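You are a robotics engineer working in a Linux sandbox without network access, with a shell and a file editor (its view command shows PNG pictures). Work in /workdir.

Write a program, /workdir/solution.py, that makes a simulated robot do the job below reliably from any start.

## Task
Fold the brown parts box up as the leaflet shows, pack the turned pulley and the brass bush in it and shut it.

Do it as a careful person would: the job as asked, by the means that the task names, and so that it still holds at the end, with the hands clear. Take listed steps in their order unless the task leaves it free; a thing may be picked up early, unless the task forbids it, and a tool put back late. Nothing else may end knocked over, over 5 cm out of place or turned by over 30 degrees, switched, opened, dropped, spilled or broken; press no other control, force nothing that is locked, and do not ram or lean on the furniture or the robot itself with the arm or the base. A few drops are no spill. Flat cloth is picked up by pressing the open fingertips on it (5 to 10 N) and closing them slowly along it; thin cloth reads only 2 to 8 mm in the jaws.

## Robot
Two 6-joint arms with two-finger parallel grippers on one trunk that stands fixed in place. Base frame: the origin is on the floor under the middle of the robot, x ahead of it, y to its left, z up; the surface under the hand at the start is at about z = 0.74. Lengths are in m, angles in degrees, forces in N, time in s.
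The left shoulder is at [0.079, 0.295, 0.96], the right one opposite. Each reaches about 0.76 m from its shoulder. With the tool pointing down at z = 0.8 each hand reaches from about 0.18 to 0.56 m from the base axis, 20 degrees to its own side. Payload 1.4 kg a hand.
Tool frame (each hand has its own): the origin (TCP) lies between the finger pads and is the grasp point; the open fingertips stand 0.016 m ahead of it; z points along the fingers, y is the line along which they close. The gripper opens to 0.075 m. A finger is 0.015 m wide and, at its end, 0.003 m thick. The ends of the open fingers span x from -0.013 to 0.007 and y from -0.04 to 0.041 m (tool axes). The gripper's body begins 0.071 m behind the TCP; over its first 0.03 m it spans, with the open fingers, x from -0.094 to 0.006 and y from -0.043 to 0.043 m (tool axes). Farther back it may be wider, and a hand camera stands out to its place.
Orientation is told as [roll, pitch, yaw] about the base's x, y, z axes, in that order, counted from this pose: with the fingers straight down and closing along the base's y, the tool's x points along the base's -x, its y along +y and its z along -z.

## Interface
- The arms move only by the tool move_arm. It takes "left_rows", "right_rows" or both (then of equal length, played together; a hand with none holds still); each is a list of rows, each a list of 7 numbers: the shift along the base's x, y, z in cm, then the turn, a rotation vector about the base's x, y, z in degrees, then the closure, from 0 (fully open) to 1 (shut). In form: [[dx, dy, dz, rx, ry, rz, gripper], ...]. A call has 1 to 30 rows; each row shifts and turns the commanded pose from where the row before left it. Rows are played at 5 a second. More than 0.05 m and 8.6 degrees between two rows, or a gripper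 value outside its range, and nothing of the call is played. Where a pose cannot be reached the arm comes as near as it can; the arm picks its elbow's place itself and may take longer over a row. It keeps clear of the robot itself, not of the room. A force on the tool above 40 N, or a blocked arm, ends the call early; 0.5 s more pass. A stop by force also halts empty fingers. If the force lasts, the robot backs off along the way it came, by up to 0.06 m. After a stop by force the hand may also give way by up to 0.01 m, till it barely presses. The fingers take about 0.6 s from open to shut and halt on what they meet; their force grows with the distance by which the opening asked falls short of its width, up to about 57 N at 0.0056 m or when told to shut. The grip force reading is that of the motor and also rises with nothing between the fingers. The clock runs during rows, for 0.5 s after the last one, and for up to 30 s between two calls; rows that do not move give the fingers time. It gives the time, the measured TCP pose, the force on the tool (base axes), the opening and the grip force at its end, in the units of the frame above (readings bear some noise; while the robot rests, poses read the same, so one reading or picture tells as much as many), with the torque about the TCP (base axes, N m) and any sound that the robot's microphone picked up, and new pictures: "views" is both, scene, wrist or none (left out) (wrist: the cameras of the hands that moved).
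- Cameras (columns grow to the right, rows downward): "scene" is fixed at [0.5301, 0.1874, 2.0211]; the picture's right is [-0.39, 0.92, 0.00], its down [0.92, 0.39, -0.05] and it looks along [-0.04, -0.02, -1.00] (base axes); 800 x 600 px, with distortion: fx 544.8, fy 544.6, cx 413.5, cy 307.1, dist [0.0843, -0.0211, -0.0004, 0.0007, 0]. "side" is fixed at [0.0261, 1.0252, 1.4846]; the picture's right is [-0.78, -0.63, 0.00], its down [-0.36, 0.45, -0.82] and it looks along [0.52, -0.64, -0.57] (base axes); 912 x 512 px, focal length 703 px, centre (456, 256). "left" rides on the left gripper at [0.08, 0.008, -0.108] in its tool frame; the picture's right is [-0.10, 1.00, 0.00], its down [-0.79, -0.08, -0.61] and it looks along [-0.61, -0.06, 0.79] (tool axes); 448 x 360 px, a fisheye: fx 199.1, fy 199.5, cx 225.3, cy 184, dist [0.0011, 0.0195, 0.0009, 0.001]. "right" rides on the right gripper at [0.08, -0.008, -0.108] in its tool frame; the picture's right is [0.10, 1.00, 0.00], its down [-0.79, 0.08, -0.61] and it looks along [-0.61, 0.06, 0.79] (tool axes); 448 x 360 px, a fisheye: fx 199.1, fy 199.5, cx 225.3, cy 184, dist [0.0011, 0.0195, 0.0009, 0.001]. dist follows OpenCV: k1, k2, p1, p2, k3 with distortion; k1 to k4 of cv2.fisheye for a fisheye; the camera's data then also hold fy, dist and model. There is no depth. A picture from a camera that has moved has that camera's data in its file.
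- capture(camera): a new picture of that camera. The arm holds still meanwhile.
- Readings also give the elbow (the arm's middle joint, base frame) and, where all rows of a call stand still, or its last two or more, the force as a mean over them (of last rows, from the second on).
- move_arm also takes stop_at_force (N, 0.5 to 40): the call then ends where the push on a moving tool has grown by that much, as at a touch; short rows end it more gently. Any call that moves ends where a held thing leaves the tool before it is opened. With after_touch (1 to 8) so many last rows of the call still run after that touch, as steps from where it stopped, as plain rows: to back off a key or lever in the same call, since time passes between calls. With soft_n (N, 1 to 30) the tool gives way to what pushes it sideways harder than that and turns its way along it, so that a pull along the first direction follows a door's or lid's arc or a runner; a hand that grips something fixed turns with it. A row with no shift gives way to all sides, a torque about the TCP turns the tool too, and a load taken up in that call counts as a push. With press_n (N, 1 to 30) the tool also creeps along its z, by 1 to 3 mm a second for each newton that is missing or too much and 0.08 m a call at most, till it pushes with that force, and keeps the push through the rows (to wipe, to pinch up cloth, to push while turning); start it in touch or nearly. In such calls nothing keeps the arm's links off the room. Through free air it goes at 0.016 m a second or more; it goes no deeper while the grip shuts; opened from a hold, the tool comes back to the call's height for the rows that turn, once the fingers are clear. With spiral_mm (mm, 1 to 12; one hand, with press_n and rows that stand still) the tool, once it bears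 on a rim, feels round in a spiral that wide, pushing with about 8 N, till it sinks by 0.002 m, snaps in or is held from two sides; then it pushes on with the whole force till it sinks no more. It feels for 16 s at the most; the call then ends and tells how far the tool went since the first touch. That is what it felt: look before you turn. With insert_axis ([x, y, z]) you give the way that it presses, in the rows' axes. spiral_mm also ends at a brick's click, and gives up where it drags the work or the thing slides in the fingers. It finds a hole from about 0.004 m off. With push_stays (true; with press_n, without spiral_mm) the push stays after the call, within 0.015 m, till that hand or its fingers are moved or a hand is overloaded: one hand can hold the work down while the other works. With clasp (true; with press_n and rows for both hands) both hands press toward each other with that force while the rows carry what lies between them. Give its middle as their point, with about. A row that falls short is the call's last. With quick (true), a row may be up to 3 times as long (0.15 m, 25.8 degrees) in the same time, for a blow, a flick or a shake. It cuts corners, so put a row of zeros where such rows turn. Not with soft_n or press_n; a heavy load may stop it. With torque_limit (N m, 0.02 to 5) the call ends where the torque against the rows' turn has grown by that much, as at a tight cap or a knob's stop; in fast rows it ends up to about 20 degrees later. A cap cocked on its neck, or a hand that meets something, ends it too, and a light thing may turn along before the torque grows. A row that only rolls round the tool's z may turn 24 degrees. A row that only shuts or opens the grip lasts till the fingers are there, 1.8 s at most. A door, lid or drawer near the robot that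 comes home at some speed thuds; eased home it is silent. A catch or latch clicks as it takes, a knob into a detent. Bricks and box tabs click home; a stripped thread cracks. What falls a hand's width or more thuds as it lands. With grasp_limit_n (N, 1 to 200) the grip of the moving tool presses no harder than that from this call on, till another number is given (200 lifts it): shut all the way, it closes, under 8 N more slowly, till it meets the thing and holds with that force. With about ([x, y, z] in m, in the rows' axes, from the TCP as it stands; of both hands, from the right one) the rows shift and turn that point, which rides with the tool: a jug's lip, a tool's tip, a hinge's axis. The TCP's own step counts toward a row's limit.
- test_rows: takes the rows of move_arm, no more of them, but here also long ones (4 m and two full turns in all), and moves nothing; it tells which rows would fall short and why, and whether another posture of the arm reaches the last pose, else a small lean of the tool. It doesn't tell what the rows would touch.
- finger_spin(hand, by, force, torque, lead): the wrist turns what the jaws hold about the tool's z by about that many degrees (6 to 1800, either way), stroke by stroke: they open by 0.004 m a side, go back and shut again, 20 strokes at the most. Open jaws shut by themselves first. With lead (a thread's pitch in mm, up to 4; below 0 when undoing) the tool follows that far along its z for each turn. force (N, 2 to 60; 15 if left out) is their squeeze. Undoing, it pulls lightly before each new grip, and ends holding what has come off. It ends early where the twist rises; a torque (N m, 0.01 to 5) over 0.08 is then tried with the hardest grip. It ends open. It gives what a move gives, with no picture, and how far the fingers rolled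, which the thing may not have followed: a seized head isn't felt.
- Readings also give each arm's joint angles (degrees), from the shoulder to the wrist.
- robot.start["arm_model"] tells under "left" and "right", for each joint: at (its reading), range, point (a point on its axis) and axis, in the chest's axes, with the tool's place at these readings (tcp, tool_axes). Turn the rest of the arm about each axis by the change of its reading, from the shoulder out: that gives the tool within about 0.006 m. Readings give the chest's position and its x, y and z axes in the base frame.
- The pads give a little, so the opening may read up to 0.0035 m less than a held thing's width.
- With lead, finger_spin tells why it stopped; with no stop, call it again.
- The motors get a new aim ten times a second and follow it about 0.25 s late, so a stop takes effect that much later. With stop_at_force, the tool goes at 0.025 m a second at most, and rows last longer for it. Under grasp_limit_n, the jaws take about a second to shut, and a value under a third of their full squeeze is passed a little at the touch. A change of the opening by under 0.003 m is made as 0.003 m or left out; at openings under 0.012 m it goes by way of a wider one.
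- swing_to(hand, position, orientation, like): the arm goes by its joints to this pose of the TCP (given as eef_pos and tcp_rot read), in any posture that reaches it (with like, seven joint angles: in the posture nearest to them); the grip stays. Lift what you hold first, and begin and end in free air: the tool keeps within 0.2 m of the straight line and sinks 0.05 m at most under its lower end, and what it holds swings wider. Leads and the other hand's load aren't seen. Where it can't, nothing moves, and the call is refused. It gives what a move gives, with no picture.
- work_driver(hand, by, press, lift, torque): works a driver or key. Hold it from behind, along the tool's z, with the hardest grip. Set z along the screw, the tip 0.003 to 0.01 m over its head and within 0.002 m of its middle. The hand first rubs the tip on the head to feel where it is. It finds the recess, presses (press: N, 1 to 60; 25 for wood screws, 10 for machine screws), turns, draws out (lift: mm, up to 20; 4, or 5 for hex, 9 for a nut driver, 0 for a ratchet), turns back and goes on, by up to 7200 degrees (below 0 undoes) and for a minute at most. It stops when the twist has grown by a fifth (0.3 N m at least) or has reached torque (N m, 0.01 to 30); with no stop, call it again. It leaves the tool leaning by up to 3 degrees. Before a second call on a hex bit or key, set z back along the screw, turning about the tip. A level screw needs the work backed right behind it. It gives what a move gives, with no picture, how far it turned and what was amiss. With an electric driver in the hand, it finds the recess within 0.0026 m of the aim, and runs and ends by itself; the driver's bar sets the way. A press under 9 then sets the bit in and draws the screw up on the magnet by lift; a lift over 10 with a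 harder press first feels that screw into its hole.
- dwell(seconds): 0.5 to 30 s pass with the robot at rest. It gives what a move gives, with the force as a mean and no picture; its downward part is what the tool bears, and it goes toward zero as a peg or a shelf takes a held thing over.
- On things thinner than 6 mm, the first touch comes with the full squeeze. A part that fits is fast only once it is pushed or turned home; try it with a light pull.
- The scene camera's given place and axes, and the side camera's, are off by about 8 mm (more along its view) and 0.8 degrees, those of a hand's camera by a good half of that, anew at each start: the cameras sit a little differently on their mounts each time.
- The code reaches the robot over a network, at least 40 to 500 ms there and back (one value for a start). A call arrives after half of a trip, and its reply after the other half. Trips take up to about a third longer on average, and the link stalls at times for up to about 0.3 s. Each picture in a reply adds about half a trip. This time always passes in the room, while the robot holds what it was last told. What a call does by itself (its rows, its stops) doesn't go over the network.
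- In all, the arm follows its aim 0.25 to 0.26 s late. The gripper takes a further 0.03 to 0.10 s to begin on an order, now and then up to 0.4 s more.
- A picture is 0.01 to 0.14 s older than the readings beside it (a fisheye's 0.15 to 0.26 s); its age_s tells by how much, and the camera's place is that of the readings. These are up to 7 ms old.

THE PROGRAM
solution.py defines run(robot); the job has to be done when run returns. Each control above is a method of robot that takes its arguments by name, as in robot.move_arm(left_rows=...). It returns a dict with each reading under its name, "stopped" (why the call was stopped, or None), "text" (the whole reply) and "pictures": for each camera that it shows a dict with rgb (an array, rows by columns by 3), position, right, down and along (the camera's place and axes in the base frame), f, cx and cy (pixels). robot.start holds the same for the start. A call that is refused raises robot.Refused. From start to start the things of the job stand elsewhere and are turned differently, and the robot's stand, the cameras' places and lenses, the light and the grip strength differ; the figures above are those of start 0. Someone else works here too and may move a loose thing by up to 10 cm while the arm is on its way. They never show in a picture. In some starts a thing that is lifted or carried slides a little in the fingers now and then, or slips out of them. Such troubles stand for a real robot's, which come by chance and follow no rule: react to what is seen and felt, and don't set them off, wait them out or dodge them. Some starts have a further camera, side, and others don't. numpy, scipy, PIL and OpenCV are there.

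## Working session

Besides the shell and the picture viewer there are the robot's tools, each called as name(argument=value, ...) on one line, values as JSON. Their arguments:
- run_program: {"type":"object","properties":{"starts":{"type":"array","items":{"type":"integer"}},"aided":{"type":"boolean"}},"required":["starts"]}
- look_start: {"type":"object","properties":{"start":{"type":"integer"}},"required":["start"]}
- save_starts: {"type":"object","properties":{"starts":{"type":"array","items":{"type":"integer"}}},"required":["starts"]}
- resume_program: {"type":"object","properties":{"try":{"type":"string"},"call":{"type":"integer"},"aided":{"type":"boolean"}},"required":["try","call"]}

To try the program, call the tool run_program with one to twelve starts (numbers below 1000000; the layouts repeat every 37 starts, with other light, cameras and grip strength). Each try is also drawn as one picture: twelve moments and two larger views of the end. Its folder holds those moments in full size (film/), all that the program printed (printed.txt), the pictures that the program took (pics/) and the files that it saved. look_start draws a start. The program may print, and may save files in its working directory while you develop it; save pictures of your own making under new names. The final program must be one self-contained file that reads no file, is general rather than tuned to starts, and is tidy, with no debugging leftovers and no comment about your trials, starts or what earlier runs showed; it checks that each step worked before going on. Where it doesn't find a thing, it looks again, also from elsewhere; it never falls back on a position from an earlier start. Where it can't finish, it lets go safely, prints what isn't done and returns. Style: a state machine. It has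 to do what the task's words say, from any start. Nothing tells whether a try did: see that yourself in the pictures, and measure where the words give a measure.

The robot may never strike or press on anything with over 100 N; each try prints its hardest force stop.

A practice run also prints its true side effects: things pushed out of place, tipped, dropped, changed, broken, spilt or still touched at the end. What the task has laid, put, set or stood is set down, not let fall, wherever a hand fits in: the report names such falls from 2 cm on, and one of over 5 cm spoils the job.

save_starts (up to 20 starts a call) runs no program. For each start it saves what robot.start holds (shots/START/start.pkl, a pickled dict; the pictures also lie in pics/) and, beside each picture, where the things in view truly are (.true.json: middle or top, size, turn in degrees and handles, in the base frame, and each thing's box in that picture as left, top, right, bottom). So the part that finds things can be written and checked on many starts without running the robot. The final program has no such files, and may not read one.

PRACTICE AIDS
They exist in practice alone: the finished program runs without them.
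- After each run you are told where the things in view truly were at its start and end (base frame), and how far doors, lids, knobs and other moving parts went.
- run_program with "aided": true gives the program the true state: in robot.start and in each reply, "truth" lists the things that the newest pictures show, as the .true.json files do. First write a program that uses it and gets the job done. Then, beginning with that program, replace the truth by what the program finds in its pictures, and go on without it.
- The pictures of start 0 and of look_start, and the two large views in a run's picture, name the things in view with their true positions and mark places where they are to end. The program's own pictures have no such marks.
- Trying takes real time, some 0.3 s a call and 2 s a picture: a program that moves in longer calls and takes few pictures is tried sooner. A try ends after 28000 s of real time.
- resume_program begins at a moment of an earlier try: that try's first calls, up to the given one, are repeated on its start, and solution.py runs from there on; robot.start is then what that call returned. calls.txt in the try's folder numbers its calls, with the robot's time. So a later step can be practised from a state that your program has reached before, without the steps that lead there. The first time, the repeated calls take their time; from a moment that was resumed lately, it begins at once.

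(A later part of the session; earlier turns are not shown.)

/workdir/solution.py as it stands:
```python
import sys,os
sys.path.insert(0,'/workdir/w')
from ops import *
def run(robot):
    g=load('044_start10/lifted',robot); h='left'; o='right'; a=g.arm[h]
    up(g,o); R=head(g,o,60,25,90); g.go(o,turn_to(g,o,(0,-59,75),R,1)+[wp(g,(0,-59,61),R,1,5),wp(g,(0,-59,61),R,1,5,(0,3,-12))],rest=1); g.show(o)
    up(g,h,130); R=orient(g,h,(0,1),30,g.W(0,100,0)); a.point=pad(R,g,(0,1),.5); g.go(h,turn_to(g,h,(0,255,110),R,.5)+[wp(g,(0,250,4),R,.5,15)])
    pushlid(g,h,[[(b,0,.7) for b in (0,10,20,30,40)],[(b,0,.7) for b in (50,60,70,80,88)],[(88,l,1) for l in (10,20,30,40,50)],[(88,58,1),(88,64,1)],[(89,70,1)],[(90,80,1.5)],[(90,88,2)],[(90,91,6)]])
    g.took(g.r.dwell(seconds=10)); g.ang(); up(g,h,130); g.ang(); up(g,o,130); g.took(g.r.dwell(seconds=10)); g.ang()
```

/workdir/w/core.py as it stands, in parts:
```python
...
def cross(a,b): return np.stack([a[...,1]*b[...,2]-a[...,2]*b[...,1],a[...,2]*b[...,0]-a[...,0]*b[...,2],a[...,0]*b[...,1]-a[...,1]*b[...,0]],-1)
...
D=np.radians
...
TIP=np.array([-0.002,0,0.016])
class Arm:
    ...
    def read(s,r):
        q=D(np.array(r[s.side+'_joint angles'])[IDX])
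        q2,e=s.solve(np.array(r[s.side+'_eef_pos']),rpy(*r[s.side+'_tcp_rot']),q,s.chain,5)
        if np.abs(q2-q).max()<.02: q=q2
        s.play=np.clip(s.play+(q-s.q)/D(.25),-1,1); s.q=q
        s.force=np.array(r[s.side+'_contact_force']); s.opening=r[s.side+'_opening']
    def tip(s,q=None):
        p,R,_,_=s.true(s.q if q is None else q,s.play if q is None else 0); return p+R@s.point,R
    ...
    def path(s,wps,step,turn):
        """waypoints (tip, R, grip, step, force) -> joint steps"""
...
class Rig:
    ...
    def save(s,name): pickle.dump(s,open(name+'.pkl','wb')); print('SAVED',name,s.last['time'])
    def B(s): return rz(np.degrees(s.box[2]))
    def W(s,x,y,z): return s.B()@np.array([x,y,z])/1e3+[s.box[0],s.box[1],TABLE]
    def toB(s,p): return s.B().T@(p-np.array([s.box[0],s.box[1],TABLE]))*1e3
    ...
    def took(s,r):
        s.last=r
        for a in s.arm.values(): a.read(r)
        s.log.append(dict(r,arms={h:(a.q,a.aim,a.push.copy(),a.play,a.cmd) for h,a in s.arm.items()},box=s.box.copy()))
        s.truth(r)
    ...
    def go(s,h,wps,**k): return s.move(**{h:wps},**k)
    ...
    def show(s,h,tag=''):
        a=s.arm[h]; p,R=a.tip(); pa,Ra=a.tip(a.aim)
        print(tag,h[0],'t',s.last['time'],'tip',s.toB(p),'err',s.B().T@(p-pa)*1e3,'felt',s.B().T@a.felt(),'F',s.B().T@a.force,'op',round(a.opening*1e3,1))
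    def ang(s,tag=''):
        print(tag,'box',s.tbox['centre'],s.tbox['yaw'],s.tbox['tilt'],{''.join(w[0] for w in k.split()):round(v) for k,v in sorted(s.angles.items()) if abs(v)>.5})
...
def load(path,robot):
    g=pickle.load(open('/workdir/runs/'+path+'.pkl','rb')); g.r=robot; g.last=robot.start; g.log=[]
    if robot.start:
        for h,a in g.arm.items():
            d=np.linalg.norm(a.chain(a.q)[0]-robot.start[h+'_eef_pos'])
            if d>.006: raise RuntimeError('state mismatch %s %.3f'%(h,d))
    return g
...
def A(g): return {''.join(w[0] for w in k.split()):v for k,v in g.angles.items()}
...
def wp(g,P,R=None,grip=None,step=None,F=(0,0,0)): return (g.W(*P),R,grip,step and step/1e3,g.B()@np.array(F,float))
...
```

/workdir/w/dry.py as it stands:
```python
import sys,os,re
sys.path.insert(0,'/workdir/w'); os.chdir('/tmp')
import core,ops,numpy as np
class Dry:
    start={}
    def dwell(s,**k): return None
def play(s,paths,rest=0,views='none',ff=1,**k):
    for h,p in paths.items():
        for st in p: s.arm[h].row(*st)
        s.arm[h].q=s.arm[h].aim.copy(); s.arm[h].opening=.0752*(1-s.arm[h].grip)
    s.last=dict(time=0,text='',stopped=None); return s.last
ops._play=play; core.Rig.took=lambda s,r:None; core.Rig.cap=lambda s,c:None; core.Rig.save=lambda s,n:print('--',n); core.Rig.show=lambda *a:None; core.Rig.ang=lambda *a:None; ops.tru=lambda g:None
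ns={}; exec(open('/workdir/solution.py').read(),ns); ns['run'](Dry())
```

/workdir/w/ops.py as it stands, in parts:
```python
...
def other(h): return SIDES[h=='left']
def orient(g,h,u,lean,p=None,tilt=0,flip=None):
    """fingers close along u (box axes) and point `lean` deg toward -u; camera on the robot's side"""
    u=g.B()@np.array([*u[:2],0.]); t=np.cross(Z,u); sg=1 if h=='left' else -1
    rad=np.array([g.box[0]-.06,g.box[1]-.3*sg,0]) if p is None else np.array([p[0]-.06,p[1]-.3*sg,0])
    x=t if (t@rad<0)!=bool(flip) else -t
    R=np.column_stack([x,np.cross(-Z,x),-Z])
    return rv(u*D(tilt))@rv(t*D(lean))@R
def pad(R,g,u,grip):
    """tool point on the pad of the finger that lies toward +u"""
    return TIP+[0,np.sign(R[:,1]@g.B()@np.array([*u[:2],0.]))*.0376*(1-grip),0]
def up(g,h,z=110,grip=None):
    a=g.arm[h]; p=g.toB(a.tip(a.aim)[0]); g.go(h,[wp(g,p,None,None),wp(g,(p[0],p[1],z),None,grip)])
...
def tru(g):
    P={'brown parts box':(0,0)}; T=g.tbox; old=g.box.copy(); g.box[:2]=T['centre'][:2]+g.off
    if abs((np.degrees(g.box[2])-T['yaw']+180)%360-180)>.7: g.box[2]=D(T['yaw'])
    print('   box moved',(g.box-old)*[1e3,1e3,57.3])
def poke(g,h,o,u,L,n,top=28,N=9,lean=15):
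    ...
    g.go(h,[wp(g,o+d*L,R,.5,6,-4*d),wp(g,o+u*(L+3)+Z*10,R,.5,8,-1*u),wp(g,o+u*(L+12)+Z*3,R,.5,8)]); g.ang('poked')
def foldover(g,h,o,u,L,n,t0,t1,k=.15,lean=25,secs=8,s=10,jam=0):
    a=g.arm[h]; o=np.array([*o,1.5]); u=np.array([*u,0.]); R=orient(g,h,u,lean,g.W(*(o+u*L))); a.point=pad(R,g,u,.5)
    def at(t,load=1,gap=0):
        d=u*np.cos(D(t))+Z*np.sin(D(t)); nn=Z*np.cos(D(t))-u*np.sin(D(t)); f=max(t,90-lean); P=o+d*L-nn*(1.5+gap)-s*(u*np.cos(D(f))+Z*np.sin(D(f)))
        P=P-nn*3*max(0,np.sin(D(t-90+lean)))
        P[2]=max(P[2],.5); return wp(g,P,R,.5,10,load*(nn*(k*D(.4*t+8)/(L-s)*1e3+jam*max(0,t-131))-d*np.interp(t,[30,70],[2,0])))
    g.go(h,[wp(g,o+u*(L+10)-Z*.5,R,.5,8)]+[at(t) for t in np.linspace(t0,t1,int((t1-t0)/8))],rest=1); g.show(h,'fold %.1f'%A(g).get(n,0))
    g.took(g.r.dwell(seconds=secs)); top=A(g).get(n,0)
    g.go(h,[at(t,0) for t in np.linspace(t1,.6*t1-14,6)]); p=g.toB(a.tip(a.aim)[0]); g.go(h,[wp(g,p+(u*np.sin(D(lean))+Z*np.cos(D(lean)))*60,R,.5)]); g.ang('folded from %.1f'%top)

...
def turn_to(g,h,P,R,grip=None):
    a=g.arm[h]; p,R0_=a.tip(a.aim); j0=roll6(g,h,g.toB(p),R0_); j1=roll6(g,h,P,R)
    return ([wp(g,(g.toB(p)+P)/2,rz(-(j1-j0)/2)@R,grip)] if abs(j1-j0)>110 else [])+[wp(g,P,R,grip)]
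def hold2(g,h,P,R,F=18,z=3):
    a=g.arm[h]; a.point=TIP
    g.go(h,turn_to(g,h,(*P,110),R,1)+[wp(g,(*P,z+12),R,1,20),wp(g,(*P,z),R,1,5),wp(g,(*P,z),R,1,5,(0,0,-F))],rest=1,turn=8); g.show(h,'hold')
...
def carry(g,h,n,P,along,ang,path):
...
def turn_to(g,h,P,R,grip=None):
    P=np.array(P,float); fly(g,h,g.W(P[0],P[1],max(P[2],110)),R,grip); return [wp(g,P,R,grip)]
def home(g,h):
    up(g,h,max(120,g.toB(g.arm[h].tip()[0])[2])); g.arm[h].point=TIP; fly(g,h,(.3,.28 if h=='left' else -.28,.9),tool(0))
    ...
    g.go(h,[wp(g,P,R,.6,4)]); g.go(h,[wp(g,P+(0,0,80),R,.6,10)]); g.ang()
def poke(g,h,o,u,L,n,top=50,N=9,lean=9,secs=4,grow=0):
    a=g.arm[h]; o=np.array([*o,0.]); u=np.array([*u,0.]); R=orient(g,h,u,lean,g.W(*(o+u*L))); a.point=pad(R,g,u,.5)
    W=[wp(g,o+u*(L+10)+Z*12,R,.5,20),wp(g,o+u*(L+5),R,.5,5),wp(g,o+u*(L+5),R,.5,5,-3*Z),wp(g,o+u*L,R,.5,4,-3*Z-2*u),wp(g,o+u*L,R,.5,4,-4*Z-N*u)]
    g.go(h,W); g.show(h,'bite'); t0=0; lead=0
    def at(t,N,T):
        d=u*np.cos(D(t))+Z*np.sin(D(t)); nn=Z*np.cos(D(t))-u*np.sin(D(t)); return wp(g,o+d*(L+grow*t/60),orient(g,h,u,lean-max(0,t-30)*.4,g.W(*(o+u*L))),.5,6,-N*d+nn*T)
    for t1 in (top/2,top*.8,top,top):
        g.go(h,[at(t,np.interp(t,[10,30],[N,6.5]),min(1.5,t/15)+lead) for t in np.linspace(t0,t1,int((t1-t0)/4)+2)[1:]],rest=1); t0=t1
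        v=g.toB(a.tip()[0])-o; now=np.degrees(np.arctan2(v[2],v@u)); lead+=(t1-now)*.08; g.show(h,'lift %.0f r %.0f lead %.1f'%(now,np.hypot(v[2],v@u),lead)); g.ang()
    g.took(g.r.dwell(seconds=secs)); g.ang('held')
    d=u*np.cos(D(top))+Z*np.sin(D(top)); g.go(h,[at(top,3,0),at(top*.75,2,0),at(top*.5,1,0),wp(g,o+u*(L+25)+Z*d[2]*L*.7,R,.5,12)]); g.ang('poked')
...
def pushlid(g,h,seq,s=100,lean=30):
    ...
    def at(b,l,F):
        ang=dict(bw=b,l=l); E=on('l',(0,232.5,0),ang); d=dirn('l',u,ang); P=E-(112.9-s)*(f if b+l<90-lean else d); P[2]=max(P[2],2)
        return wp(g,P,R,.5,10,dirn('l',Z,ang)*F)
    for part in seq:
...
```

resume_program(try="044_start10", call=262, aided=true)

```text
start 10: the program crashed; ended at 714 s after 9 calls; force stops 0; side effects: pk box roll is still touched; picture: runs/045_start10/film.png
truly, at the start (base frame, m): brown parts box middle [0.341, 0.069, 0.741], turned -101.0 degrees; turned pulley middle [0.417, -0.137, 0.748], turned 157.0 degrees; brown parts box inside top [0.343, 0.068, 0.743], turned -101.0 degrees; brass bush middle [0.46, -0.23, 0.749], turned 157.0 degrees; brown parts box right back ear middle [0.405, -0.066, 0.741], turned to 0.0 degrees (shut 90.0, open 0.0); brown parts box right side middle [0.319, -0.05, 0.741], turned to -0.0 degrees (shut 90.0, open 0.0); brown parts box front wall middle [0.252, 0.085, 0.741], turned to -0.0 degrees (shut 90.0, open 0.0); brown parts box left side middle [0.364, 0.187, 0.741], turned to -0.0 degrees (shut 90.0, open 0.0); brown parts box wall top middle [0.22, 0.091, 0.741], turned to -0.0 degrees (shut 90.0, open 0.0); brown parts box left front ear middle [0.277, 0.203, 0.741], turned to -0.0 degrees (shut 90.0, open 0.0); brown parts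 box right lid wing middle [0.498, -0.07, 0.741], turned to 0.0 degrees (shut 90.0, open 0.0); brown parts box right front ear middle [0.233, -0.034, 0.741], turned to -0.0 degrees (shut 90.0, open 0.0); brown parts box back wall middle [0.431, 0.052, 0.741], turned to -0.0 degrees (shut 90.0, open 0.0); brown parts box inner wall middle [0.189, 0.097, 0.741], turned to -0.0 degrees (shut 90.0, open 0.0); brown parts box left back ear middle [0.45, 0.171, 0.741], turned to 0.0 degrees (shut 90.0, open 0.0); brown parts box lid middle [0.515, 0.036, 0.741], turned to -0.0 degrees (shut 90.0, open 0.0)
truly, at the end (base frame, m): brown parts box middle [0.358, -0.065, 0.741], turned -3.0 degrees; turned pulley middle [0.348, -0.365, 0.748], turned 149.0 degrees; brown parts box inside top [0.358, -0.064, 0.743], turned -3.0 degrees; brass bush middle [0.448, -0.37, 0.749], turned 133.0 degrees; brown parts box wall top middle [0.355, -0.123, 0.8], turned to 82.0 degrees (shut 90.0, open 0.0); brown parts box front wall middle [0.354, -0.127, 0.771], turned to 90.3 degrees (shut 90.0, open 0.0); brown parts box inner wall middle [0.355, -0.12, 0.772], turned to 97.2 degrees (shut 90.0, open 0.0); brown parts box left side middle [0.266, -0.061, 0.771], turned to 89.9 degrees (shut 90.0, open 0.0); brown parts box right side middle [0.449, -0.07, 0.771], turned to 90.7 degrees (shut 90.0, open 0.0); brown parts box left back ear middle [0.299, 0.0, 0.771], turned to 82.6 degrees (shut 90.0, open 0.0); brown parts box right back ear middle [0.423, -0.008, 0.77], turned to 84.7 degrees (shut 90.0, open 0.0); brown parts box back wall middle [0.362, 0.025, 0.744], turned to 4.7 degrees (shut 90.0, open 0.0); brown parts box lid middle [0.367, 0.11, 0.751], turned to -0.2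 degrees (shut 90.0, open 0.0); brown parts box lid flap middle [0.37, 0.159, 0.778], turned to 103.1 degrees (shut 90.0, open 0.0); brown parts box left lid wing middle [0.259, 0.119, 0.751], turned to 0.3 degrees (shut 90.0, open 0.0); brown parts box right lid wing middle [0.475, 0.107, 0.751], turned to 1.1 degrees (shut 90.0, open 0.0)
truly, parts that move: brown parts box right back ear turns from 90 (shut) to 0 (open) degrees: 0 at the start, 0 to 84.7 on the way, 84.7 at the end; brown parts box right side turns from 90 (shut) to 0 (open) degrees: -0 at the start, -0 to 90.8 on the way, 90.7 at the end; brown parts box front wall turns from 90 (shut) to 0 (open) degrees: -0 at the start, -0 to 90.4 on the way, 90.3 at the end; brown parts box left side turns from 90 (shut) to 0 (open) degrees: -0 at the start, -0 to 90.7 on the way, 89.9 at the end; brown parts box wall top turns from 90 (shut) to 0 (open) degrees: -0 at the start, -0 to 82 on the way, 82 at the end; brown parts box left front ear turns from 90 (shut) to 0 (open) degrees: -0 at the start, -0 to 90.1 on the way, 89.9 at the end; brown parts box right lid wing turns from 90 (shut) to 0 (open) degrees: 0 at the start, 0 to 1.2 on the way, 1.1 at the end; brown parts box right front ear turns from 90 (shut) to 0 (open) degrees: -0 at the start, -0 to -0 on the way, -0 at the end
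Traceback (most recent call last):
  File "solution.py", line 8, in run
    pushlid(g,h,[[(b,0,.7) for b in (0,10,20,30,40)],[(b,0,.7) for b in (50,60,70,80,88)],[(88,l,1) for l in (10,20,30,40,50)],[(88,58,1),(88,64,1)],[(89,70,1)],[(90,80,1.5)],[(90,88,2)],[(90,91,6)]])
    ~~~~~~~^^^^^^^^^^^^^^^^^^^^^^^^^^^^^^^^^^^^^^^^^^^^^^^^^^^^^^^^^^^^^^^^^^^^^^^^^^^^^^^^^^^^^^^^^^^^^^^^^^^^^^^^^^^^^^^^^^^^^^^^^^^^^^^^^^^^^^^^^^^^^^^^^^^^^^^^^^^^^^^^^^^^^^^^^^^^^^^^^^^^^^^^^^^^^
  File "/workdir/w/ops.py", line 185, in pushlid
    g.go(h,[at(*x) for x in part],rest=1); g.show(h,str(part[-1])); g.ang()
    ~~~~^^^^^^^^^^^^^^^^^^^^^^^^^^^^^^^^^
  File "/workdir/w/core.py", line 142, in go
    def go(s,h,wps,**k): return s.move(**{h:wps},**k)
                                ~~~~~~^^^^^^^^^^^^^^^
  File "/workdir/w/core.py", line 141, in move
    return s.play({h:s.arm[h].path(w,step,turn) for h,w in(('left',left),('right',right)) if w},**k)
           ~~~~~~^^^^^^^^^^^^^^^^^^^^^^^^^^^^^^^^^^^^^^^^^^^^^^^^^^^^^^^^^^^^^^^^^^^^^^^^^^^^^^^^^^^
  File "/workdir/w/ops.py", line 81, in play
    if 'out of reach' in r['text']: raise RuntimeError('short')
                                    ^^^^^^^^^^^^^^^^^^^^^^^^^^^
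RuntimeError: short
```

```bash
cd /workdir; w/oo
```

```text
== runs/045_start10
 r t 697.8 tip [ -2.3 -59.3 60.9] err [-2.3 -0.3 -0.1] felt [ 0.2 2.4 -10.7] op 0.0
(40, 0, 0.7) l t 707.5 tip [ 1.5 186.6 101. ] err [ 1.5 -0.4 1.9] felt [-0.1 -0.5 0.2] op 37.0
 [0.358, -0.066] -3.0 0 {bw:5, lbe:83, lf:103, rbe:85, rlw:1, }
(88, 0, 0.7) l t 711.4 tip [ 1.4 66.9 161.2] err [ 1.4 -1.6 1.7] felt [ 0. -0.6 -0.6] op 37.0
 [0.358, -0.065] -3.0 0 {bw:5, lbe:83, lf:103, rbe:85, rlw:1, }
!! clearance [ -7. 128.1]
 >> 714.1 [left hand out of reach, approached as far as the arm can:row 10 (row 10:the arm would meet the other arm; short by 0.009 m and 0.0 degrees)]
 ~~~~~~^^^^^^^^^^^^^^^
 File "/workdir/w/core.py", line 141, in move
 return s.play({h:s.arm[h].path(w,step,turn) for h,w in((left,left),(right,right)) if w},**k)
 ~~~~~~^^^^^^^^^^^^^^^^^^^^^^^^^^^^^^^^^^^^^^^^^^^^^^^^^^^^^^^^^^^^^^^^^^^^^^^^^^^^^^^^^^^
 File "/workdir/w/ops.py", line 81, in play
 if out of reach in r[text]:raise RuntimeError(short)
 ^^^^^^^^^^^^^^^^^^^^^^^^^^^
RuntimeError:short
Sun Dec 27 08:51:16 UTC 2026
```

```bash
cd /workdir; sed -i "s/return wp(g,P,R,.5,10,dirn('l',Z,ang)\*F)/return wp(g,P,R,.5,10,dirn('l',Z,ang)*F-d*np.interp(b,[30,70],[3,0]))/" w/ops.py; sed -i "s/head(g,o,60,25,90)/head(g,o,0,30,90)/; s/(0,-59,75)/(45,-57,75)/; s/(0,-59,61)/(45,-57,61)/g; s/(0,3,-12)/(0,2,-12)/; s/for b in (0,10,20,30,40)/for b in (4,4,10,20,30,40)/; s/up(g,h,130); g.ang(); up(g,o,130)/up(g,o,70); g.go(o,[wp(g,(45,-130,130))]); up(g,h,130); g.ang()/" solution.py; python w/dry.py 2>&1 | tail
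```

```text
!! clearance [ 11.7 129.7]
!! clearance [  4.  122.3]
!! clearance [  5.2 111.4]
!! clearance [ -0.9 104.6]
!! clearance [ -2.8 102.4]
!! clearance [ -3.2 102.4]
!! clearance [  5.1 102.4]
```

```bash
cd /workdir; sed -i "s/head(g,o,0,30,90)/head(g,o,0,38,90)/; s/(45,-57/(0,-57/g; s/\[(90,91,6)\]\])/[(90,91,6)]],s=95,lean=36)/" solution.py; sed -i "s/P=E-(112.9-s)\*(f if/P=E-min(112.9-s,12+b\/5)*(f if/" w/ops.py; python w/dry.py 2>&1 | tail
```

```text
!! clearance [10.2 92. ]
!! clearance [ 5.8 92. ]
!! clearance [-0.9 92. ]
```

resume_program(try="044_start10", call=262, aided=true)

```text
start 10: the program ran to its end; ended at 746 s after 19 calls; force stops 0; side effects: pk box lid is still touched; picture: runs/046_start10/film.png
truly, at the start (base frame, m): brown parts box middle [0.341, 0.069, 0.741], turned -101.0 degrees; turned pulley middle [0.417, -0.137, 0.748], turned 157.0 degrees; brown parts box inside top [0.343, 0.068, 0.743], turned -101.0 degrees; brass bush middle [0.46, -0.23, 0.749], turned 157.0 degrees; brown parts box right back ear middle [0.405, -0.066, 0.741], turned to 0.0 degrees (shut 90.0, open 0.0); brown parts box right side middle [0.319, -0.05, 0.741], turned to -0.0 degrees (shut 90.0, open 0.0); brown parts box front wall middle [0.252, 0.085, 0.741], turned to -0.0 degrees (shut 90.0, open 0.0); brown parts box left side middle [0.364, 0.187, 0.741], turned to -0.0 degrees (shut 90.0, open 0.0); brown parts box wall top middle [0.22, 0.091, 0.741], turned to -0.0 degrees (shut 90.0, open 0.0); brown parts box left front ear middle [0.277, 0.203, 0.741], turned to -0.0 degrees (shut 90.0, open 0.0); brown parts box right lid wing middle [0.498, -0.07, 0.741], turned to 0.0 degrees (shut 90.0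, open 0.0); brown parts box right front ear middle [0.233, -0.034, 0.741], turned to -0.0 degrees (shut 90.0, open 0.0); brown parts box back wall middle [0.431, 0.052, 0.741], turned to -0.0 degrees (shut 90.0, open 0.0); brown parts box inner wall middle [0.189, 0.097, 0.741], turned to -0.0 degrees (shut 90.0, open 0.0); brown parts box left back ear middle [0.45, 0.171, 0.741], turned to 0.0 degrees (shut 90.0, open 0.0); brown parts box lid middle [0.515, 0.036, 0.741], turned to -0.0 degrees (shut 90.0, open 0.0)
truly, at the end (base frame, m): brown parts box middle [0.36, -0.127, 0.741], turned -3.0 degrees; turned pulley middle [0.348, -0.365, 0.748], turned 149.0 degrees; brown parts box inside top [0.36, -0.126, 0.743], turned -3.0 degrees; brass bush middle [0.448, -0.37, 0.749], turned 133.0 degrees; brown parts box lid flap middle [0.36, -0.123, 0.867], turned to 102.5 degrees (shut 90.0, open 0.0); brown parts box lid middle [0.363, -0.074, 0.839], turned to 62.1 degrees (shut 90.0, open 0.0); brown parts box wall top middle [0.358, -0.186, 0.8], turned to 82.1 degrees (shut 90.0, open 0.0); brown parts box left lid wing middle [0.255, -0.069, 0.843], turned to -6.1 degrees (shut 90.0, open 0.0); brown parts box front wall middle [0.357, -0.189, 0.771], turned to 89.6 degrees (shut 90.0, open 0.0); brown parts box inner wall middle [0.358, -0.182, 0.772], turned to 97.1 degrees (shut 90.0, open 0.0); brown parts box right lid wing middle [0.47, -0.078, 0.843], turned to -6.1 degrees (shut 90.0, open 0.0); brown parts box back wall middle [0.364, -0.053, 0.768], turned to 63.9 degrees (shut 90.0, open 0.0); brown parts box left back ear middle [0.301, -0.065, 0.771], turned to 87.7 degrees (shut 90.0, open 0.0); brown parts box right back ear middle [0.425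, -0.071, 0.771], turned to 87.7 degrees (shut 90.0, open 0.0); brown parts box right side middle [0.452, -0.131, 0.771], turned to 89.1 degrees (shut 90.0, open 0.0); brown parts box left side middle [0.268, -0.123, 0.771], turned to 89.1 degrees (shut 90.0, open 0.0)
truly, parts that move: brown parts box right back ear turns from 90 (shut) to 0 (open) degrees: 0 at the start, 0 to 87.8 on the way, 87.7 at the end; brown parts box right side turns from 90 (shut) to 0 (open) degrees: -0 at the start, -0 to 90.7 on the way, 89.1 at the end; brown parts box front wall turns from 90 (shut) to 0 (open) degrees: -0 at the start, -0 to 90.4 on the way, 89.6 at the end; brown parts box left side turns from 90 (shut) to 0 (open) degrees: -0 at the start, -0 to 90 on the way, 89.1 at the end; brown parts box wall top turns from 90 (shut) to 0 (open) degrees: -0 at the start, -0 to 82.1 on the way, 82.1 at the end; brown parts box left front ear turns from 90 (shut) to 0 (open) degrees: -0 at the start, -0 to 90 on the way, 89.6 at the end; brown parts box right lid wing turns from 90 (shut) to 0 (open) degrees: 0 at the start, -17.2 to 1.1 on the way, -6.1 at the end; brown parts box right front ear turns from 90 (shut) to 0 (open) degrees: -0 at the start, -0 to -0 on the way, -0 at the end
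```

```bash
cd /workdir; w/oo | cut -c1-160 | grep -v '\^\^'
```

```text
== runs/046_start10
 r t 696.5 tip [ -2.7 -56.8 60.4] err [-2.7 0.2 -0.6] felt [ -0.2 1.8 -12.1] op 0.0
(40, 0, 0.7) l t 706.4 tip [ -0.4 194.1 94.4] err [-0.4 11.1 -1.4] felt [-0.1 -5.4 -2.9] op 37.5
 [0.358, -0.065] -3.0 0 {bw:19, lbe:83, l:25, lf:111, rbe:85, rlw:1, }
(88, 0, 0.7) l t 710.3 tip [ 2. 70.4 155.5] err [2. 2. 1.] felt [-0.3 -1.6 -1.3] op 37.2
 [0.358, -0.065] -3.0 0 {bw:70, lbe:88, l:26, lf:104, rbe:85, rlw:1, }
(88, 50, 1) l t 713.2 tip [ -0.9 -2.8 126.2] err [-0.9 3.2 1.9] felt [ 0. -1.6 -2.1] op 37.2
 [0.358, -0.065] -3.0 0 {bw:90, lbe:90, l:44, lf:103, rbe:85, rlw:1, }
(88, 64, 1) l t 714.7 tip [ -0.8 -17.8 107.9] err [-0.8 1.8 2.5] felt [ 0.1 -1. -1.6] op 37.0
 [0.358, -0.065] -3.0 0 {bw:90, lbe:90, l:59, lf:103, rbe:85, rlw:1, }
(89, 70, 1) l t 716.0 tip [ -0.7 -23. 97.6] err [-0.7 2.6 2.6] felt [ 0. -1.1 -1.9] op 37.0
 [0.358, -0.065] -3.0 0 {bw:90, lbe:90, l:66, lf:103, rbe:85, rlw:1, }
(90, 80, 1.5) l t 717.2 tip [ -1. -29. 77.9] err [-1. 2.8 0.4] felt [ 0.1 -1. -2.3] op 37.0
 [0.358, -0.065] -3.0 0 {bw:90, lbe:90, l:80, lf:103, rbe:85, }
!! clearance [10.2 92. ]
(90, 88, 2) l t 718.5 tip [ -1.2 -29.9 71.1] err [-1.2 3.5 6.7] felt [ 0.4 -1.8 -3.6] op 37.0
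 [0.358, -0.065] -3.0 0 {bw:90, lbe:90, llw:-6, l:84, lf:103, rbe:85, rlw:-8, }
!! clearance [ 5.8 92. ]
(90, 91, 6) l t 719.5 tip [ -1.1 -29.6 63. ] err [-1.1 3.9 3.5] felt [ 0.3 -1.3 -7.1] op 36.7
 [0.358, -0.065] -3.0 0 {bw:90, lbe:90, llw:-14, l:88, lf:103, rbe:85, rlw:-16, }
 [0.358, -0.065] -3.0 0 {bw:90, lbe:90, llw:-17, l:90, lf:103, rbe:85, rlw:-17, }
!! clearance [-0.9 92. ]
 [0.361, -0.127] -3.0 0 {bw:65, lbe:88, llw:-6, l:62, lf:102, rbe:88, rlw:-6, }
 [0.36, -0.127] -3.0 0 {bw:64, lbe:88, llw:-6, l:62, lf:102, rbe:88, rlw:-6, }
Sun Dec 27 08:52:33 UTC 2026
```

```bash
cd /workdir
python - <<'E'
import re
s=open('/workdir/w/ops.py').read()
s=s.replace("def foldover(g,h,o,u,L,n,t0,t1,k=.15,lean=25,secs=8,s=10,jam=0):\n    a=g.arm[h]; o=np.array([*o,1.5]); u=np.array([*u,0.]); R=orient(g,h,u,lean,g.W(*(o+u*L)))","def foldover(g,h,o,u,L,n,t0,t1,k=.15,lean=25,secs=8,s=10,jam=0,tilt=0):\n    a=g.arm[h]; o=np.array([*o,1.5]); u=np.array([*u,0.]); R=orient(g,h,u,lean,g.W(*(o+u*L)),tilt)")
s=s.replace("secs=4,grow=0):\n    a=g.arm[h]; o=np.array([*o,0.]); u=np.array([*u,0.]); R=orient(g,h,u,lean,g.W(*(o+u*L)));","secs=4,grow=0,tilt=0):\n    a=g.arm[h]; o=np.array([*o,0.]); u=np.array([*u,0.]); R=orient(g,h,u,lean,g.W(*(o+u*L)),tilt);")
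s=s.replace("lean-max(0,t-30)*.4,g.W(*(o+u*L)))","lean-max(0,t-30)*.4,g.W(*(o+u*L)),tilt)")
s=s.replace("    return rv(u*D(tilt))@rv(t*D(lean))@R","    return rv(np.cross(-Z,-x)*D(tilt))@rv(t*D(lean))@R")
s=s.replace("return TIP+[0,np.sign(R[:,1]@g.B()@np.array([*u[:2],0.]))*.0376*(1-grip),0]","return TIP+[.005*(R[2,0]<-.05),np.sign(R[:,1]@g.B()@np.array([*u[:2],0.]))*.0376*(1-grip),0]")
open('/workdir/w/ops.py','w').write(s)
E
cat > solution.py <<'E'
import sys,os
sys.path.insert(0,'/workdir/w')
from ops import *
def run(robot):
    g=load('042_start10/seated',robot); tru(g)
    carry(g,'right','rs',(130,0),(-1,0),dict(rs=90.5),[(.34,-.04,D(-45)),(.33,0,D(-90))]); g.ang()
    for sx,h in ((-1,'left'),(1,'right')):
        o=other(h); n='lr'[sx>0]+'lw'
        for k in (h,o): home(g,k)
        hold2(g,o,(-sx*45,180),orient(g,o,(-sx,0),28,g.W(-sx*45,180,0),15),18); tru(g)
        R=orient(g,h,(sx,0),9,g.W(sx*137,195,0),15); g.go(h,turn_to(g,h,(sx*147,193,100),R,.5))
        poke(g,h,(sx*87,193),(sx,0),49.8,n,top=28,tilt=15)
        foldover(g,h,(sx*87,193),(sx,0),49.8,n,10,162,lean=28,tilt=15); up(g,o)
    g.save('wings')
E
python w/dry.py 2>&1 | tail -20
```

```text
-- wings
```

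resume_program(try="042_start10", call=236, aided=true)

```text
start 10: the program ran to its end; ended at 740 s after 46 calls; force stops 0; side effects: none; picture: runs/047_start10/film.png
truly, at the start (base frame, m): brown parts box middle [0.341, 0.069, 0.741], turned -101.0 degrees; turned pulley middle [0.417, -0.137, 0.748], turned 157.0 degrees; brown parts box inside top [0.343, 0.068, 0.743], turned -101.0 degrees; brass bush middle [0.46, -0.23, 0.749], turned 157.0 degrees; brown parts box right back ear middle [0.405, -0.066, 0.741], turned to 0.0 degrees (shut 90.0, open 0.0); brown parts box right side middle [0.319, -0.05, 0.741], turned to -0.0 degrees (shut 90.0, open 0.0); brown parts box front wall middle [0.252, 0.085, 0.741], turned to -0.0 degrees (shut 90.0, open 0.0); brown parts box left side middle [0.364, 0.187, 0.741], turned to -0.0 degrees (shut 90.0, open 0.0); brown parts box wall top middle [0.22, 0.091, 0.741], turned to -0.0 degrees (shut 90.0, open 0.0); brown parts box left front ear middle [0.277, 0.203, 0.741], turned to -0.0 degrees (shut 90.0, open 0.0); brown parts box right lid wing middle [0.498, -0.07, 0.741], turned to 0.0 degrees (shut 90.0, open 0.0); brown parts box right front ear middle [0.233, -0.034, 0.741], turned to -0.0 degrees (shut 90.0, open 0.0); brown parts box back wall middle [0.431, 0.052, 0.741], turned to -0.0 degrees (shut 90.0, open 0.0); brown parts box inner wall middle [0.189, 0.097, 0.741], turned to -0.0 degrees (shut 90.0, open 0.0); brown parts box left back ear middle [0.45, 0.171, 0.741], turned to 0.0 degrees (shut 90.0, open 0.0); brown parts box lid middle [0.515, 0.036, 0.741], turned to -0.0 degrees (shut 90.0, open 0.0)
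truly, at the end (base frame, m): brown parts box middle [0.334, -0.006, 0.742], turned -91.0 degrees; turned pulley middle [0.348, -0.365, 0.748], turned 149.0 degrees; brown parts box inside top [0.336, -0.006, 0.743], turned -91.0 degrees; brass bush middle [0.448, -0.37, 0.749], turned 133.0 degrees; brown parts box right lid wing middle [0.511, -0.116, 0.743], turned to 3.3 degrees (shut 90.0, open 0.0); brown parts box lid middle [0.51, -0.009, 0.741], turned to 0.0 degrees (shut 90.0, open 0.0); brown parts box left lid wing middle [0.514, 0.099, 0.742], turned to 0.2 degrees (shut 90.0, open 0.0); brown parts box left back ear middle [0.397, 0.055, 0.77], turned to 81.9 degrees (shut 90.0, open 0.0); brown parts box lid flap middle [0.591, -0.01, 0.742], turned to 0.3 degrees (shut 90.0, open 0.0); brown parts box back wall middle [0.425, -0.007, 0.742], turned to -0.1 degrees (shut 90.0, open 0.0); brown parts box right back ear middle [0.394, -0.069, 0.77], turned to 84.2 degrees (shut 90.0, open 0.0); brown parts box left side middle [0.335, 0.085, 0.771], turned to 90.6 degrees (shut 90.0, open 0.0); brown parts box right side middle [0.333, -0.097, 0.771], turned to 90.5 degrees (shut 90.0, open 0.0); brown parts box wall top middle [0.275, -0.005, 0.8], turned to 81.4 degrees (shut 90.0, open 0.0); brown parts box inner wall middle [0.279, -0.005, 0.772], turned to 97.8 degrees (shut 90.0, open 0.0); brown parts box front wall middle [0.272, -0.005, 0.771], turned to 89.6 degrees (shut 90.0, open 0.0)
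truly, parts that move: brown parts box right back ear turns from 90 (shut) to 0 (open) degrees: 0 at the start, 0 to 84.3 on the way, 84.2 at the end; brown parts box right side turns from 90 (shut) to 0 (open) degrees: -0 at the start, -0 to 90.6 on the way, 90.5 at the end; brown parts box front wall turns from 90 (shut) to 0 (open) degrees: -0 at the start, -0 to 89.6 on the way, 89.6 at the end; brown parts box left side turns from 90 (shut) to 0 (open) degrees: -0 at the start, -0 to 90.7 on the way, 90.6 at the end; brown parts box wall top turns from 90 (shut) to 0 (open) degrees: -0 at the start, -0 to 81.4 on the way, 81.4 at the end; brown parts box left front ear turns from 90 (shut) to 0 (open) degrees: -0 at the start, -0 to 89.6 on the way, 89.6 at the end; brown parts box right lid wing turns from 90 (shut) to 0 (open) degrees: 0 at the start, 0 to 17.3 on the way, 3.3 at the end; brown parts box right front ear turns from 90 (shut) to 0 (open) degrees: -0 at the start, -0 to -0 on the way, -0 at the end
```

```bash
cd /workdir; w/oo | cut -c1-160 | grep -v '\^\^'
```

```text
== runs/047_start10
 box moved [ 2. 3. -1.]
carry r t 626.1 tip [91.9 -1.6 40.7] err [ 0.8 -1.6 0.7] felt [-0.4 0. 1. ] op 2.2
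 box moved [ 6.6 -2. -1. ]
 [0.334, -0.006] -91.0 0 {lbe:82, rbe:84, rlw:1, }
hold r t 645.7 tip [ 49.3 178. 0.7] err [ 4.3 -2. -2.3] felt [ 0.2 -0.3 -16.7] op 0.0
 box moved [0. 0. 0.]
bite l t 652.3 tip [-134. 192.5 2.2] err [ 2.8 -0.5 2.2] felt [ 8.7 0.3 -4.5] op 38.6
lift 7 r 47 lead 0.5 l t 654.0 tip [-133.6 192.9 5.9] err [ 1.7 -0.1 -6.1] felt [ 7.9 -0.4 0.6] op 38.6
 [0.334, -0.006] -91.0 0 {lbe:82, rbe:84, rlw:1, }
lift 98 r 20 lead -5.5 l t 655.5 tip [-84.1 187.1 19.6] err [48.9 -5.9 0.7] felt [-0.2 0. 2.6] op 38.1
 [0.334, -0.006] -91.0 0 {lbe:82, rbe:84, rlw:1, }
lift 54 r 23 lead -7.6 l t 656.9 tip [-100.3 184.2 18.4] err [30.7 -8.8 -5. ] felt [-0.3 0.4 -3.6] op 38.1
 [0.334, -0.006] -91.0 0 {lbe:82, rbe:84, rlw:1, }
lift 41 r 27 lead -8.6 l t 658.0 tip [-107.1 183. 17.3] err [ 23.8 -10. -6.1] felt [-0.2 0.6 -5.9] op 38.1
 [0.334, -0.006] -91.0 0 {lbe:82, rbe:84, rlw:1, }
held [0.334, -0.006] -91.0 0 {lbe:82, rbe:84, rlw:1, }
poked [0.334, -0.006] -91.0 0 {lbe:82, rbe:84, rlw:1, }
fold 0.0 l t 670.6 tip [-54.4 178.9 5.3] err [ -3.9 -14.1 -12.7] felt [ 0.6 0.4 -1.7] op 38.1
folded from 0.0 [0.334, -0.006] -91.0 0 {lbe:82, rbe:84, rlw:1, }
hold l t 699.1 tip [-48.8 175.5 -0. ] err [-3.8 -4.5 -3. ] felt [ -0.1 0. -17.3] op 0.0
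 box moved [0. 0. 0.]
bite r t 705.9 tip [131.2 190.3 0.8] err [-5.6 -2.7 0.8] felt [-8.1 0.4 -4. ] op 38.6
lift 6 r 43 lead 0.7 r t 707.8 tip [130.3 191.8 4.4] err [-5.1 -1.2 -7.7] felt [-7.2 -0.5 1.8] op 38.6
 [0.334, -0.006] -91.0 0 {lbe:82, rbe:84, rlw:4, }
lift 12 r 44 lead 1.5 r t 709.2 tip [130.3 191.3 8.9] err [ -2.8 -1.7 -10. ] felt [-6.5 -0.7 2.6] op 38.6
 [0.334, -0.006] -91.0 0 {lbe:82, rbe:84, rlw:10, }
lift 18 r 44 lead 2.3 r t 710.5 tip [129.4 191.8 13.4] err [-1.6 -1.2 -9.9] felt [-6.2 -1. 3.6] op 38.6
 [0.334, -0.006] -91.0 0 {lbe:82, rbe:84, rlw:15, }
lift 19 r 44 lead 3.1 r t 711.6 tip [128.8 191.7 14.3] err [-2.2 -1.3 -9. ] felt [-6.6 -0.8 3.7] op 38.6
 [0.334, -0.006] -91.0 0 {lbe:82, rbe:84, rlw:16, }
held [0.334, -0.006] -91.0 0 {lbe:82, rbe:84, rlw:17, }
poked [0.334, -0.006] -91.0 0 {lbe:82, rbe:84, rlw:4, }
fold 3.3 r t 724.2 tip [ 54.4 181.8 4.3] err [ 3.9 -11.2 -13.7] felt [-0.1 -0.1 -0.6] op 38.1
folded from 3.3 [0.334, -0.006] -91.0 0 {lbe:82, rbe:84, rlw:3, }
SAVED wings 739.7
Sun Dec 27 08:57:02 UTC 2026
wings:call 282 739.7 s move_arm
```

```bash
cd /workdir
cat >> w/ops.py <<'E'
def fold2(g,h,o,u,L,n,t0,t1,k=.15,lean=25,secs=8,s=12,jam=0,tilt=0):
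    a=g.arm[h]; o=np.array([*o,1.5]); u=np.array([*u,0.]); c=g.W(*(o+u*L)); R=orient(g,h,u,lean,c); a.point=pad(R,g,u,.5)
    f=u*np.sin(D(lean))+Z*np.cos(D(lean)); d=lambda t:u*np.cos(D(t))+Z*np.sin(D(t))
    g.go(h,[wp(g,o+u*(L+9)+Z*6,R,.5,10),wp(g,o+u*(L+7)-Z*1.5,R,.5,5,-3*Z)],rest=1); z=g.toB(a.tip()[0])[2]+.7
    E=o+d(t0)*L-d(t0+90)*1.5; s0=max(0,(E[2]-1)/f[2])
    def at(t,load=1):
        ss=np.interp(t,[40,80],[s0,s]); P=o+d(t)*L-d(t+90)*1.5-ss*d(max(t,90-lean))-d(t+90)*3*max(0,np.sin(D(t-90+lean)))+Z*(z-1)
        return wp(g,P,orient(g,h,u,lean,c,tilt*np.interp(t,[40,100],[0,1])),.5,8,load*(d(t+90)*(k*D(.4*t+8)/(L-ss)*1e3*min(1,(t-t0)/15)+jam*max(0,t-131))-d(t)*np.interp(t,[40,70,100],[5,2,0])))
    P=o+u*(L+6); P[2]=z; g.go(h,[wp(g,P,R,.5),at(t0,0),at(t0)]+[at(t) for t in np.linspace(t0,40,6)[1:]],rest=1); v=g.toB(a.tip()[0])-o; g.show(h,'z %.1f mid %.1f r %.1f'%(z,A(g).get(n,0),np.hypot(v@u,v[2])))
    g.go(h,[at(t) for t in np.linspace(40,t1,int((t1-40)/8))[1:]],rest=1); g.show(h,'fold %.1f'%A(g).get(n,0))
    g.took(g.r.dwell(seconds=secs)); top=A(g).get(n,0)
    g.go(h,[at(t,0) for t in np.linspace(t1,.6*t1-14,6)]); p=g.toB(a.tip(a.aim)[0]); g.go(h,[wp(g,p+f*60,None,.5)]); g.ang('folded from %.1f'%top)
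E
cat > solution.py <<'E'
import sys,os
sys.path.insert(0,'/workdir/w')
from ops import *
def run(robot):
    g=load('047_start10/wings',robot); tru(g)
    for sx,h in ((-1,'left'),(1,'right')):
        o=other(h); n='lr'[sx>0]+'lw'
        for k in (h,o): home(g,k)
        hold2(g,o,(-sx*45,180),orient(g,o,(-sx,0),28,g.W(-sx*45,180,0),15),18); tru(g)
        R=orient(g,h,(sx,0),9,g.W(sx*137,195,0)); g.go(h,turn_to(g,h,(sx*147,191,100),R,.5))
        poke(g,h,(sx*87,191),(sx,0),49.8,n,top=28)
        fold2(g,h,(sx*87,191),(sx,0),49.8,n,9,162,lean=28,tilt=15); up(g,o)
    g.save('wings')
E
python w/dry.py 2>&1 | tail -20
```

```text
!! fly left 0.009427581222300219 [15.3 79.2  3.1 86.9 81.4 12.1]
Traceback (most recent call last):
  File "/workdir/w/dry.py", line 13, in <module>
    ns={}; exec(open('/workdir/solution.py').read(),ns); ns['run'](Dry())
                                                         ~~~~~~~~~^^^^^^^
  File "<string>", line 10, in run
  File "/workdir/w/ops.py", line 122, in turn_to
    P=np.array(P,float); fly(g,h,g.W(P[0],P[1],max(P[2],110)),R,grip); return [wp(g,P,R,grip)]
                         ~~~^^^^^^^^^^^^^^^^^^^^^^^^^^^^^^^^^^^^^^^^^
  File "/workdir/w/ops.py", line 118, in fly
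    if e>.002: print('!! fly',h,e,np.degrees(q)); raise RuntimeError('fly')
                                                  ^^^^^^^^^^^^^^^^^^^^^^^^^
RuntimeError: fly
```

```bash
cd /workdir; sed -i "s/; tru(g)$/; tru(g)/; s/^    for sx,h in/    home(g,'left'); carry(g,'right','rs',(130,0),(-1,0),dict(rs=90.5),[(.285,0,D(-90))]); g.ang()\n    for sx,h in/" solution.py; python w/dry.py 2>&1 | tail -20
```

```text
-- wings
```

resume_program(try="047_start10", call=282, aided=true)

```text
start 10: the program ran to its end; ended at 864 s after 52 calls; force stops 0; side effects: none; picture: runs/048_start10/film.png
truly, at the start (base frame, m): brown parts box middle [0.341, 0.069, 0.741], turned -101.0 degrees; turned pulley middle [0.417, -0.137, 0.748], turned 157.0 degrees; brown parts box inside top [0.343, 0.068, 0.743], turned -101.0 degrees; brass bush middle [0.46, -0.23, 0.749], turned 157.0 degrees; brown parts box right back ear middle [0.405, -0.066, 0.741], turned to 0.0 degrees (shut 90.0, open 0.0); brown parts box right side middle [0.319, -0.05, 0.741], turned to -0.0 degrees (shut 90.0, open 0.0); brown parts box front wall middle [0.252, 0.085, 0.741], turned to -0.0 degrees (shut 90.0, open 0.0); brown parts box left side middle [0.364, 0.187, 0.741], turned to -0.0 degrees (shut 90.0, open 0.0); brown parts box wall top middle [0.22, 0.091, 0.741], turned to -0.0 degrees (shut 90.0, open 0.0); brown parts box left front ear middle [0.277, 0.203, 0.741], turned to -0.0 degrees (shut 90.0, open 0.0); brown parts box right lid wing middle [0.498, -0.07, 0.741], turned to 0.0 degrees (shut 90.0, open 0.0); brown parts box right front ear middle [0.233, -0.034, 0.741], turned to -0.0 degrees (shut 90.0, open 0.0); brown parts box back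 wall middle [0.431, 0.052, 0.741], turned to -0.0 degrees (shut 90.0, open 0.0); brown parts box inner wall middle [0.189, 0.097, 0.741], turned to -0.0 degrees (shut 90.0, open 0.0); brown parts box left back ear middle [0.45, 0.171, 0.741], turned to 0.0 degrees (shut 90.0, open 0.0); brown parts box lid middle [0.515, 0.036, 0.741], turned to -0.0 degrees (shut 90.0, open 0.0)
truly, at the end (base frame, m): brown parts box middle [0.288, -0.005, 0.742], turned -92.0 degrees; turned pulley middle [0.348, -0.365, 0.748], turned 149.0 degrees; brown parts box inside top [0.289, -0.005, 0.743], turned -92.0 degrees; brass bush middle [0.448, -0.37, 0.749], turned 133.0 degrees; brown parts box right lid wing middle [0.464, -0.094, 0.762], turned to 99.4 degrees (shut 90.0, open 0.0); brown parts box left lid wing middle [0.469, 0.076, 0.762], turned to 90.8 degrees (shut 90.0, open 0.0); brown parts box lid middle [0.464, -0.01, 0.741], turned to 0.1 degrees (shut 90.0, open 0.0); brown parts box left back ear middle [0.352, 0.055, 0.77], turned to 81.8 degrees (shut 90.0, open 0.0); brown parts box lid flap middle [0.545, -0.012, 0.742], turned to 0.3 degrees (shut 90.0, open 0.0); brown parts box back wall middle [0.378, -0.008, 0.742], turned to -0.1 degrees (shut 90.0, open 0.0); brown parts box right back ear middle [0.347, -0.069, 0.77], turned to 84.1 degrees (shut 90.0, open 0.0); brown parts box right side middle [0.285, -0.097, 0.771], turned to 90.5 degrees (shut 90.0, open 0.0); brown parts box left side middle [0.29, 0.086, 0.771], turned to 90.5 degrees (shut 90.0, open 0.0); brown parts box wall top middle [0.229, -0.004, 0.8], turned to 81.4 degrees (shut 90.0, open 0.0); brown parts box inner wall middle [0.233, -0.004, 0.772], turned to 97.8 degrees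 (shut 90.0, open 0.0); brown parts box front wall middle [0.226, -0.004, 0.771], turned to 89.6 degrees (shut 90.0, open 0.0)
truly, parts that move: brown parts box right back ear turns from 90 (shut) to 0 (open) degrees: 0 at the start, 0 to 84.3 on the way, 84.1 at the end; brown parts box right side turns from 90 (shut) to 0 (open) degrees: -0 at the start, -0 to 90.6 on the way, 90.5 at the end; brown parts box front wall turns from 90 (shut) to 0 (open) degrees: -0 at the start, -0 to 89.6 on the way, 89.6 at the end; brown parts box left side turns from 90 (shut) to 0 (open) degrees: -0 at the start, -0 to 90.7 on the way, 90.5 at the end; brown parts box wall top turns from 90 (shut) to 0 (open) degrees: -0 at the start, -0 to 81.4 on the way, 81.4 at the end; brown parts box left front ear turns from 90 (shut) to 0 (open) degrees: -0 at the start, -0 to 89.6 on the way, 89.6 at the end; brown parts box right lid wing turns from 90 (shut) to 0 (open) degrees: 0 at the start, 0 to 166.8 on the way, 99.4 at the end; brown parts box right front ear turns from 90 (shut) to 0 (open) degrees: -0 at the start, -0 to -0 on the way, -0 at the end
```

```bash
cd /workdir; w/oo | cut -c1-160 | grep -v '\^\^' | sed 's/lbe:8., //; s/rbe:8., //'
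```

```text
== runs/048_start10
 box moved [0. 0. 0.]
carry r t 747.8 tip [91.6 -0.9 39.6] err [ 0.5 -0.9 -0.4] felt [0.1 0.1 2.3] op 2.2
 box moved [ 4.6 -2. -2. ]
 [0.287, -0.006] -92.0 0 {rlw:3, }
hold r t 763.3 tip [ 51. 177.5 0.3] err [ 6. -2.5 -2.7] felt [ 0.2 -0.3 -16.4] op 0.0
 box moved [0. 0. 0.]
bite l t 770.5 tip [-135.7 192.6 1. ] err [1.1 1.6 1. ] felt [ 8.6 -0.2 -3.8] op 38.6
lift 4 r 49 lead 0.8 l t 772.2 tip [-135.4 193.3 3.4] err [-0.1 2.3 -8.7] felt [ 7.7 -0.8 2.3] op 38.9
 [0.287, -0.006] -92.0 0 {llw:2, rlw:3, }
lift 14 r 49 lead 1.5 l t 773.7 tip [-134.6 194.2 11.9] err [-1.6 3.2 -7.1] felt [ 7.4 -0.6 0.7] op 38.6
 [0.287, -0.006] -92.0 0 {llw:12, rlw:3, }
lift 19 r 49 lead 2.2 l t 774.9 tip [-133.5 193.7 16.3] err [-2.5 2.7 -7. ] felt [ 7.1 -0.5 0.9] op 38.6
 [0.287, -0.006] -92.0 0 {llw:18, rlw:3, }
lift 27 r 49 lead 2.3 l t 776.0 tip [-131.2 194.1 22.3] err [-0.2 3.1 -1.1] felt [ 7.7 -0. -1.7] op 38.6
 [0.287, -0.006] -92.0 0 {llw:25, rlw:3, }
held [0.287, -0.006] -92.0 0 {llw:33, rlw:3, }
poked [0.287, -0.006] -92.0 0 {llw:16, rlw:3, }
z 1.1 mid 31.8 r 42.1 l t 787.9 tip [-126. 190.4 17.3] err [-3.5 -0.6 -8.4] felt [ 4.7 -0.4 -1.2] op 38.4
fold 164.6 l t 791.6 tip [-57. 191.1 13.5] err [-4.6 0.1 -4.1] felt [ 1.8 -0.4 -4. ] op 38.1
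folded from 167.0 [0.287, -0.006] -92.0 0 {llw:100, rlw:3, }
hold l t 820.7 tip [-47.3 173. 0.8] err [-2.3 -7. -2.2] felt [ -0.6 0.1 -16.8] op 0.0
 box moved [1. 1. 0.]
bite r t 827.3 tip [131.4 189.5 -0.2] err [-5.4 -1.5 -0.2] felt [-7.7 0.2 -2.1] op 38.6
lift 5 r 44 lead 0.7 r t 829.0 tip [130.9 190.5 3.7] err [-4.5 -0.5 -8.4] felt [-6.9 -0.2 3.2] op 38.6
 [0.288, -0.005] -92.0 0 {llw:92, rlw:7, }
lift 12 r 44 lead 1.6 r t 830.5 tip [130.1 190.7 9.1] err [-2.9 -0.3 -9.9] felt [-6.3 -0.3 3.7] op 38.6
 [0.288, -0.005] -92.0 0 {llw:92, rlw:14, }
lift 17 r 44 lead 2.5 r t 831.7 tip [129.2 190.8 12.9] err [ -1.8 -0.2 -10.5] felt [-6.1 -0.3 3.8] op 38.6
 [0.288, -0.005] -92.0 0 {llw:92, rlw:18, }
lift 23 r 44 lead 2.8 r t 832.8 tip [127.3 190.6 17.4] err [-3.7 -0.4 -6. ] felt [-6.4 -0.1 3.5] op 38.6
 [0.288, -0.005] -92.0 0 {llw:92, rlw:24, }
held [0.288, -0.005] -92.0 0 {llw:92, rlw:25, }
poked [0.288, -0.005] -92.0 0 {llw:92, rlw:10, }
z -0.1 mid 23.0 r 40.9 r t 844.7 tip [126.2 193.5 13.4] err [ 3.7 2.5 -11.1] felt [-4. -1.1 0.3] op 38.4
fold 164.3 r t 848.4 tip [ 52.8 188.6 12.1] err [ 0.4 -2.4 -4.2] felt [-0.7 -0.4 -3.7] op 37.8
folded from 166.8 [0.288, -0.005] -92.0 0 {llw:91, rlw:99, }
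SAVED wings 863.9
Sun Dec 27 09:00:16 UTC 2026
wings:call 334 863.9 s move_arm
```

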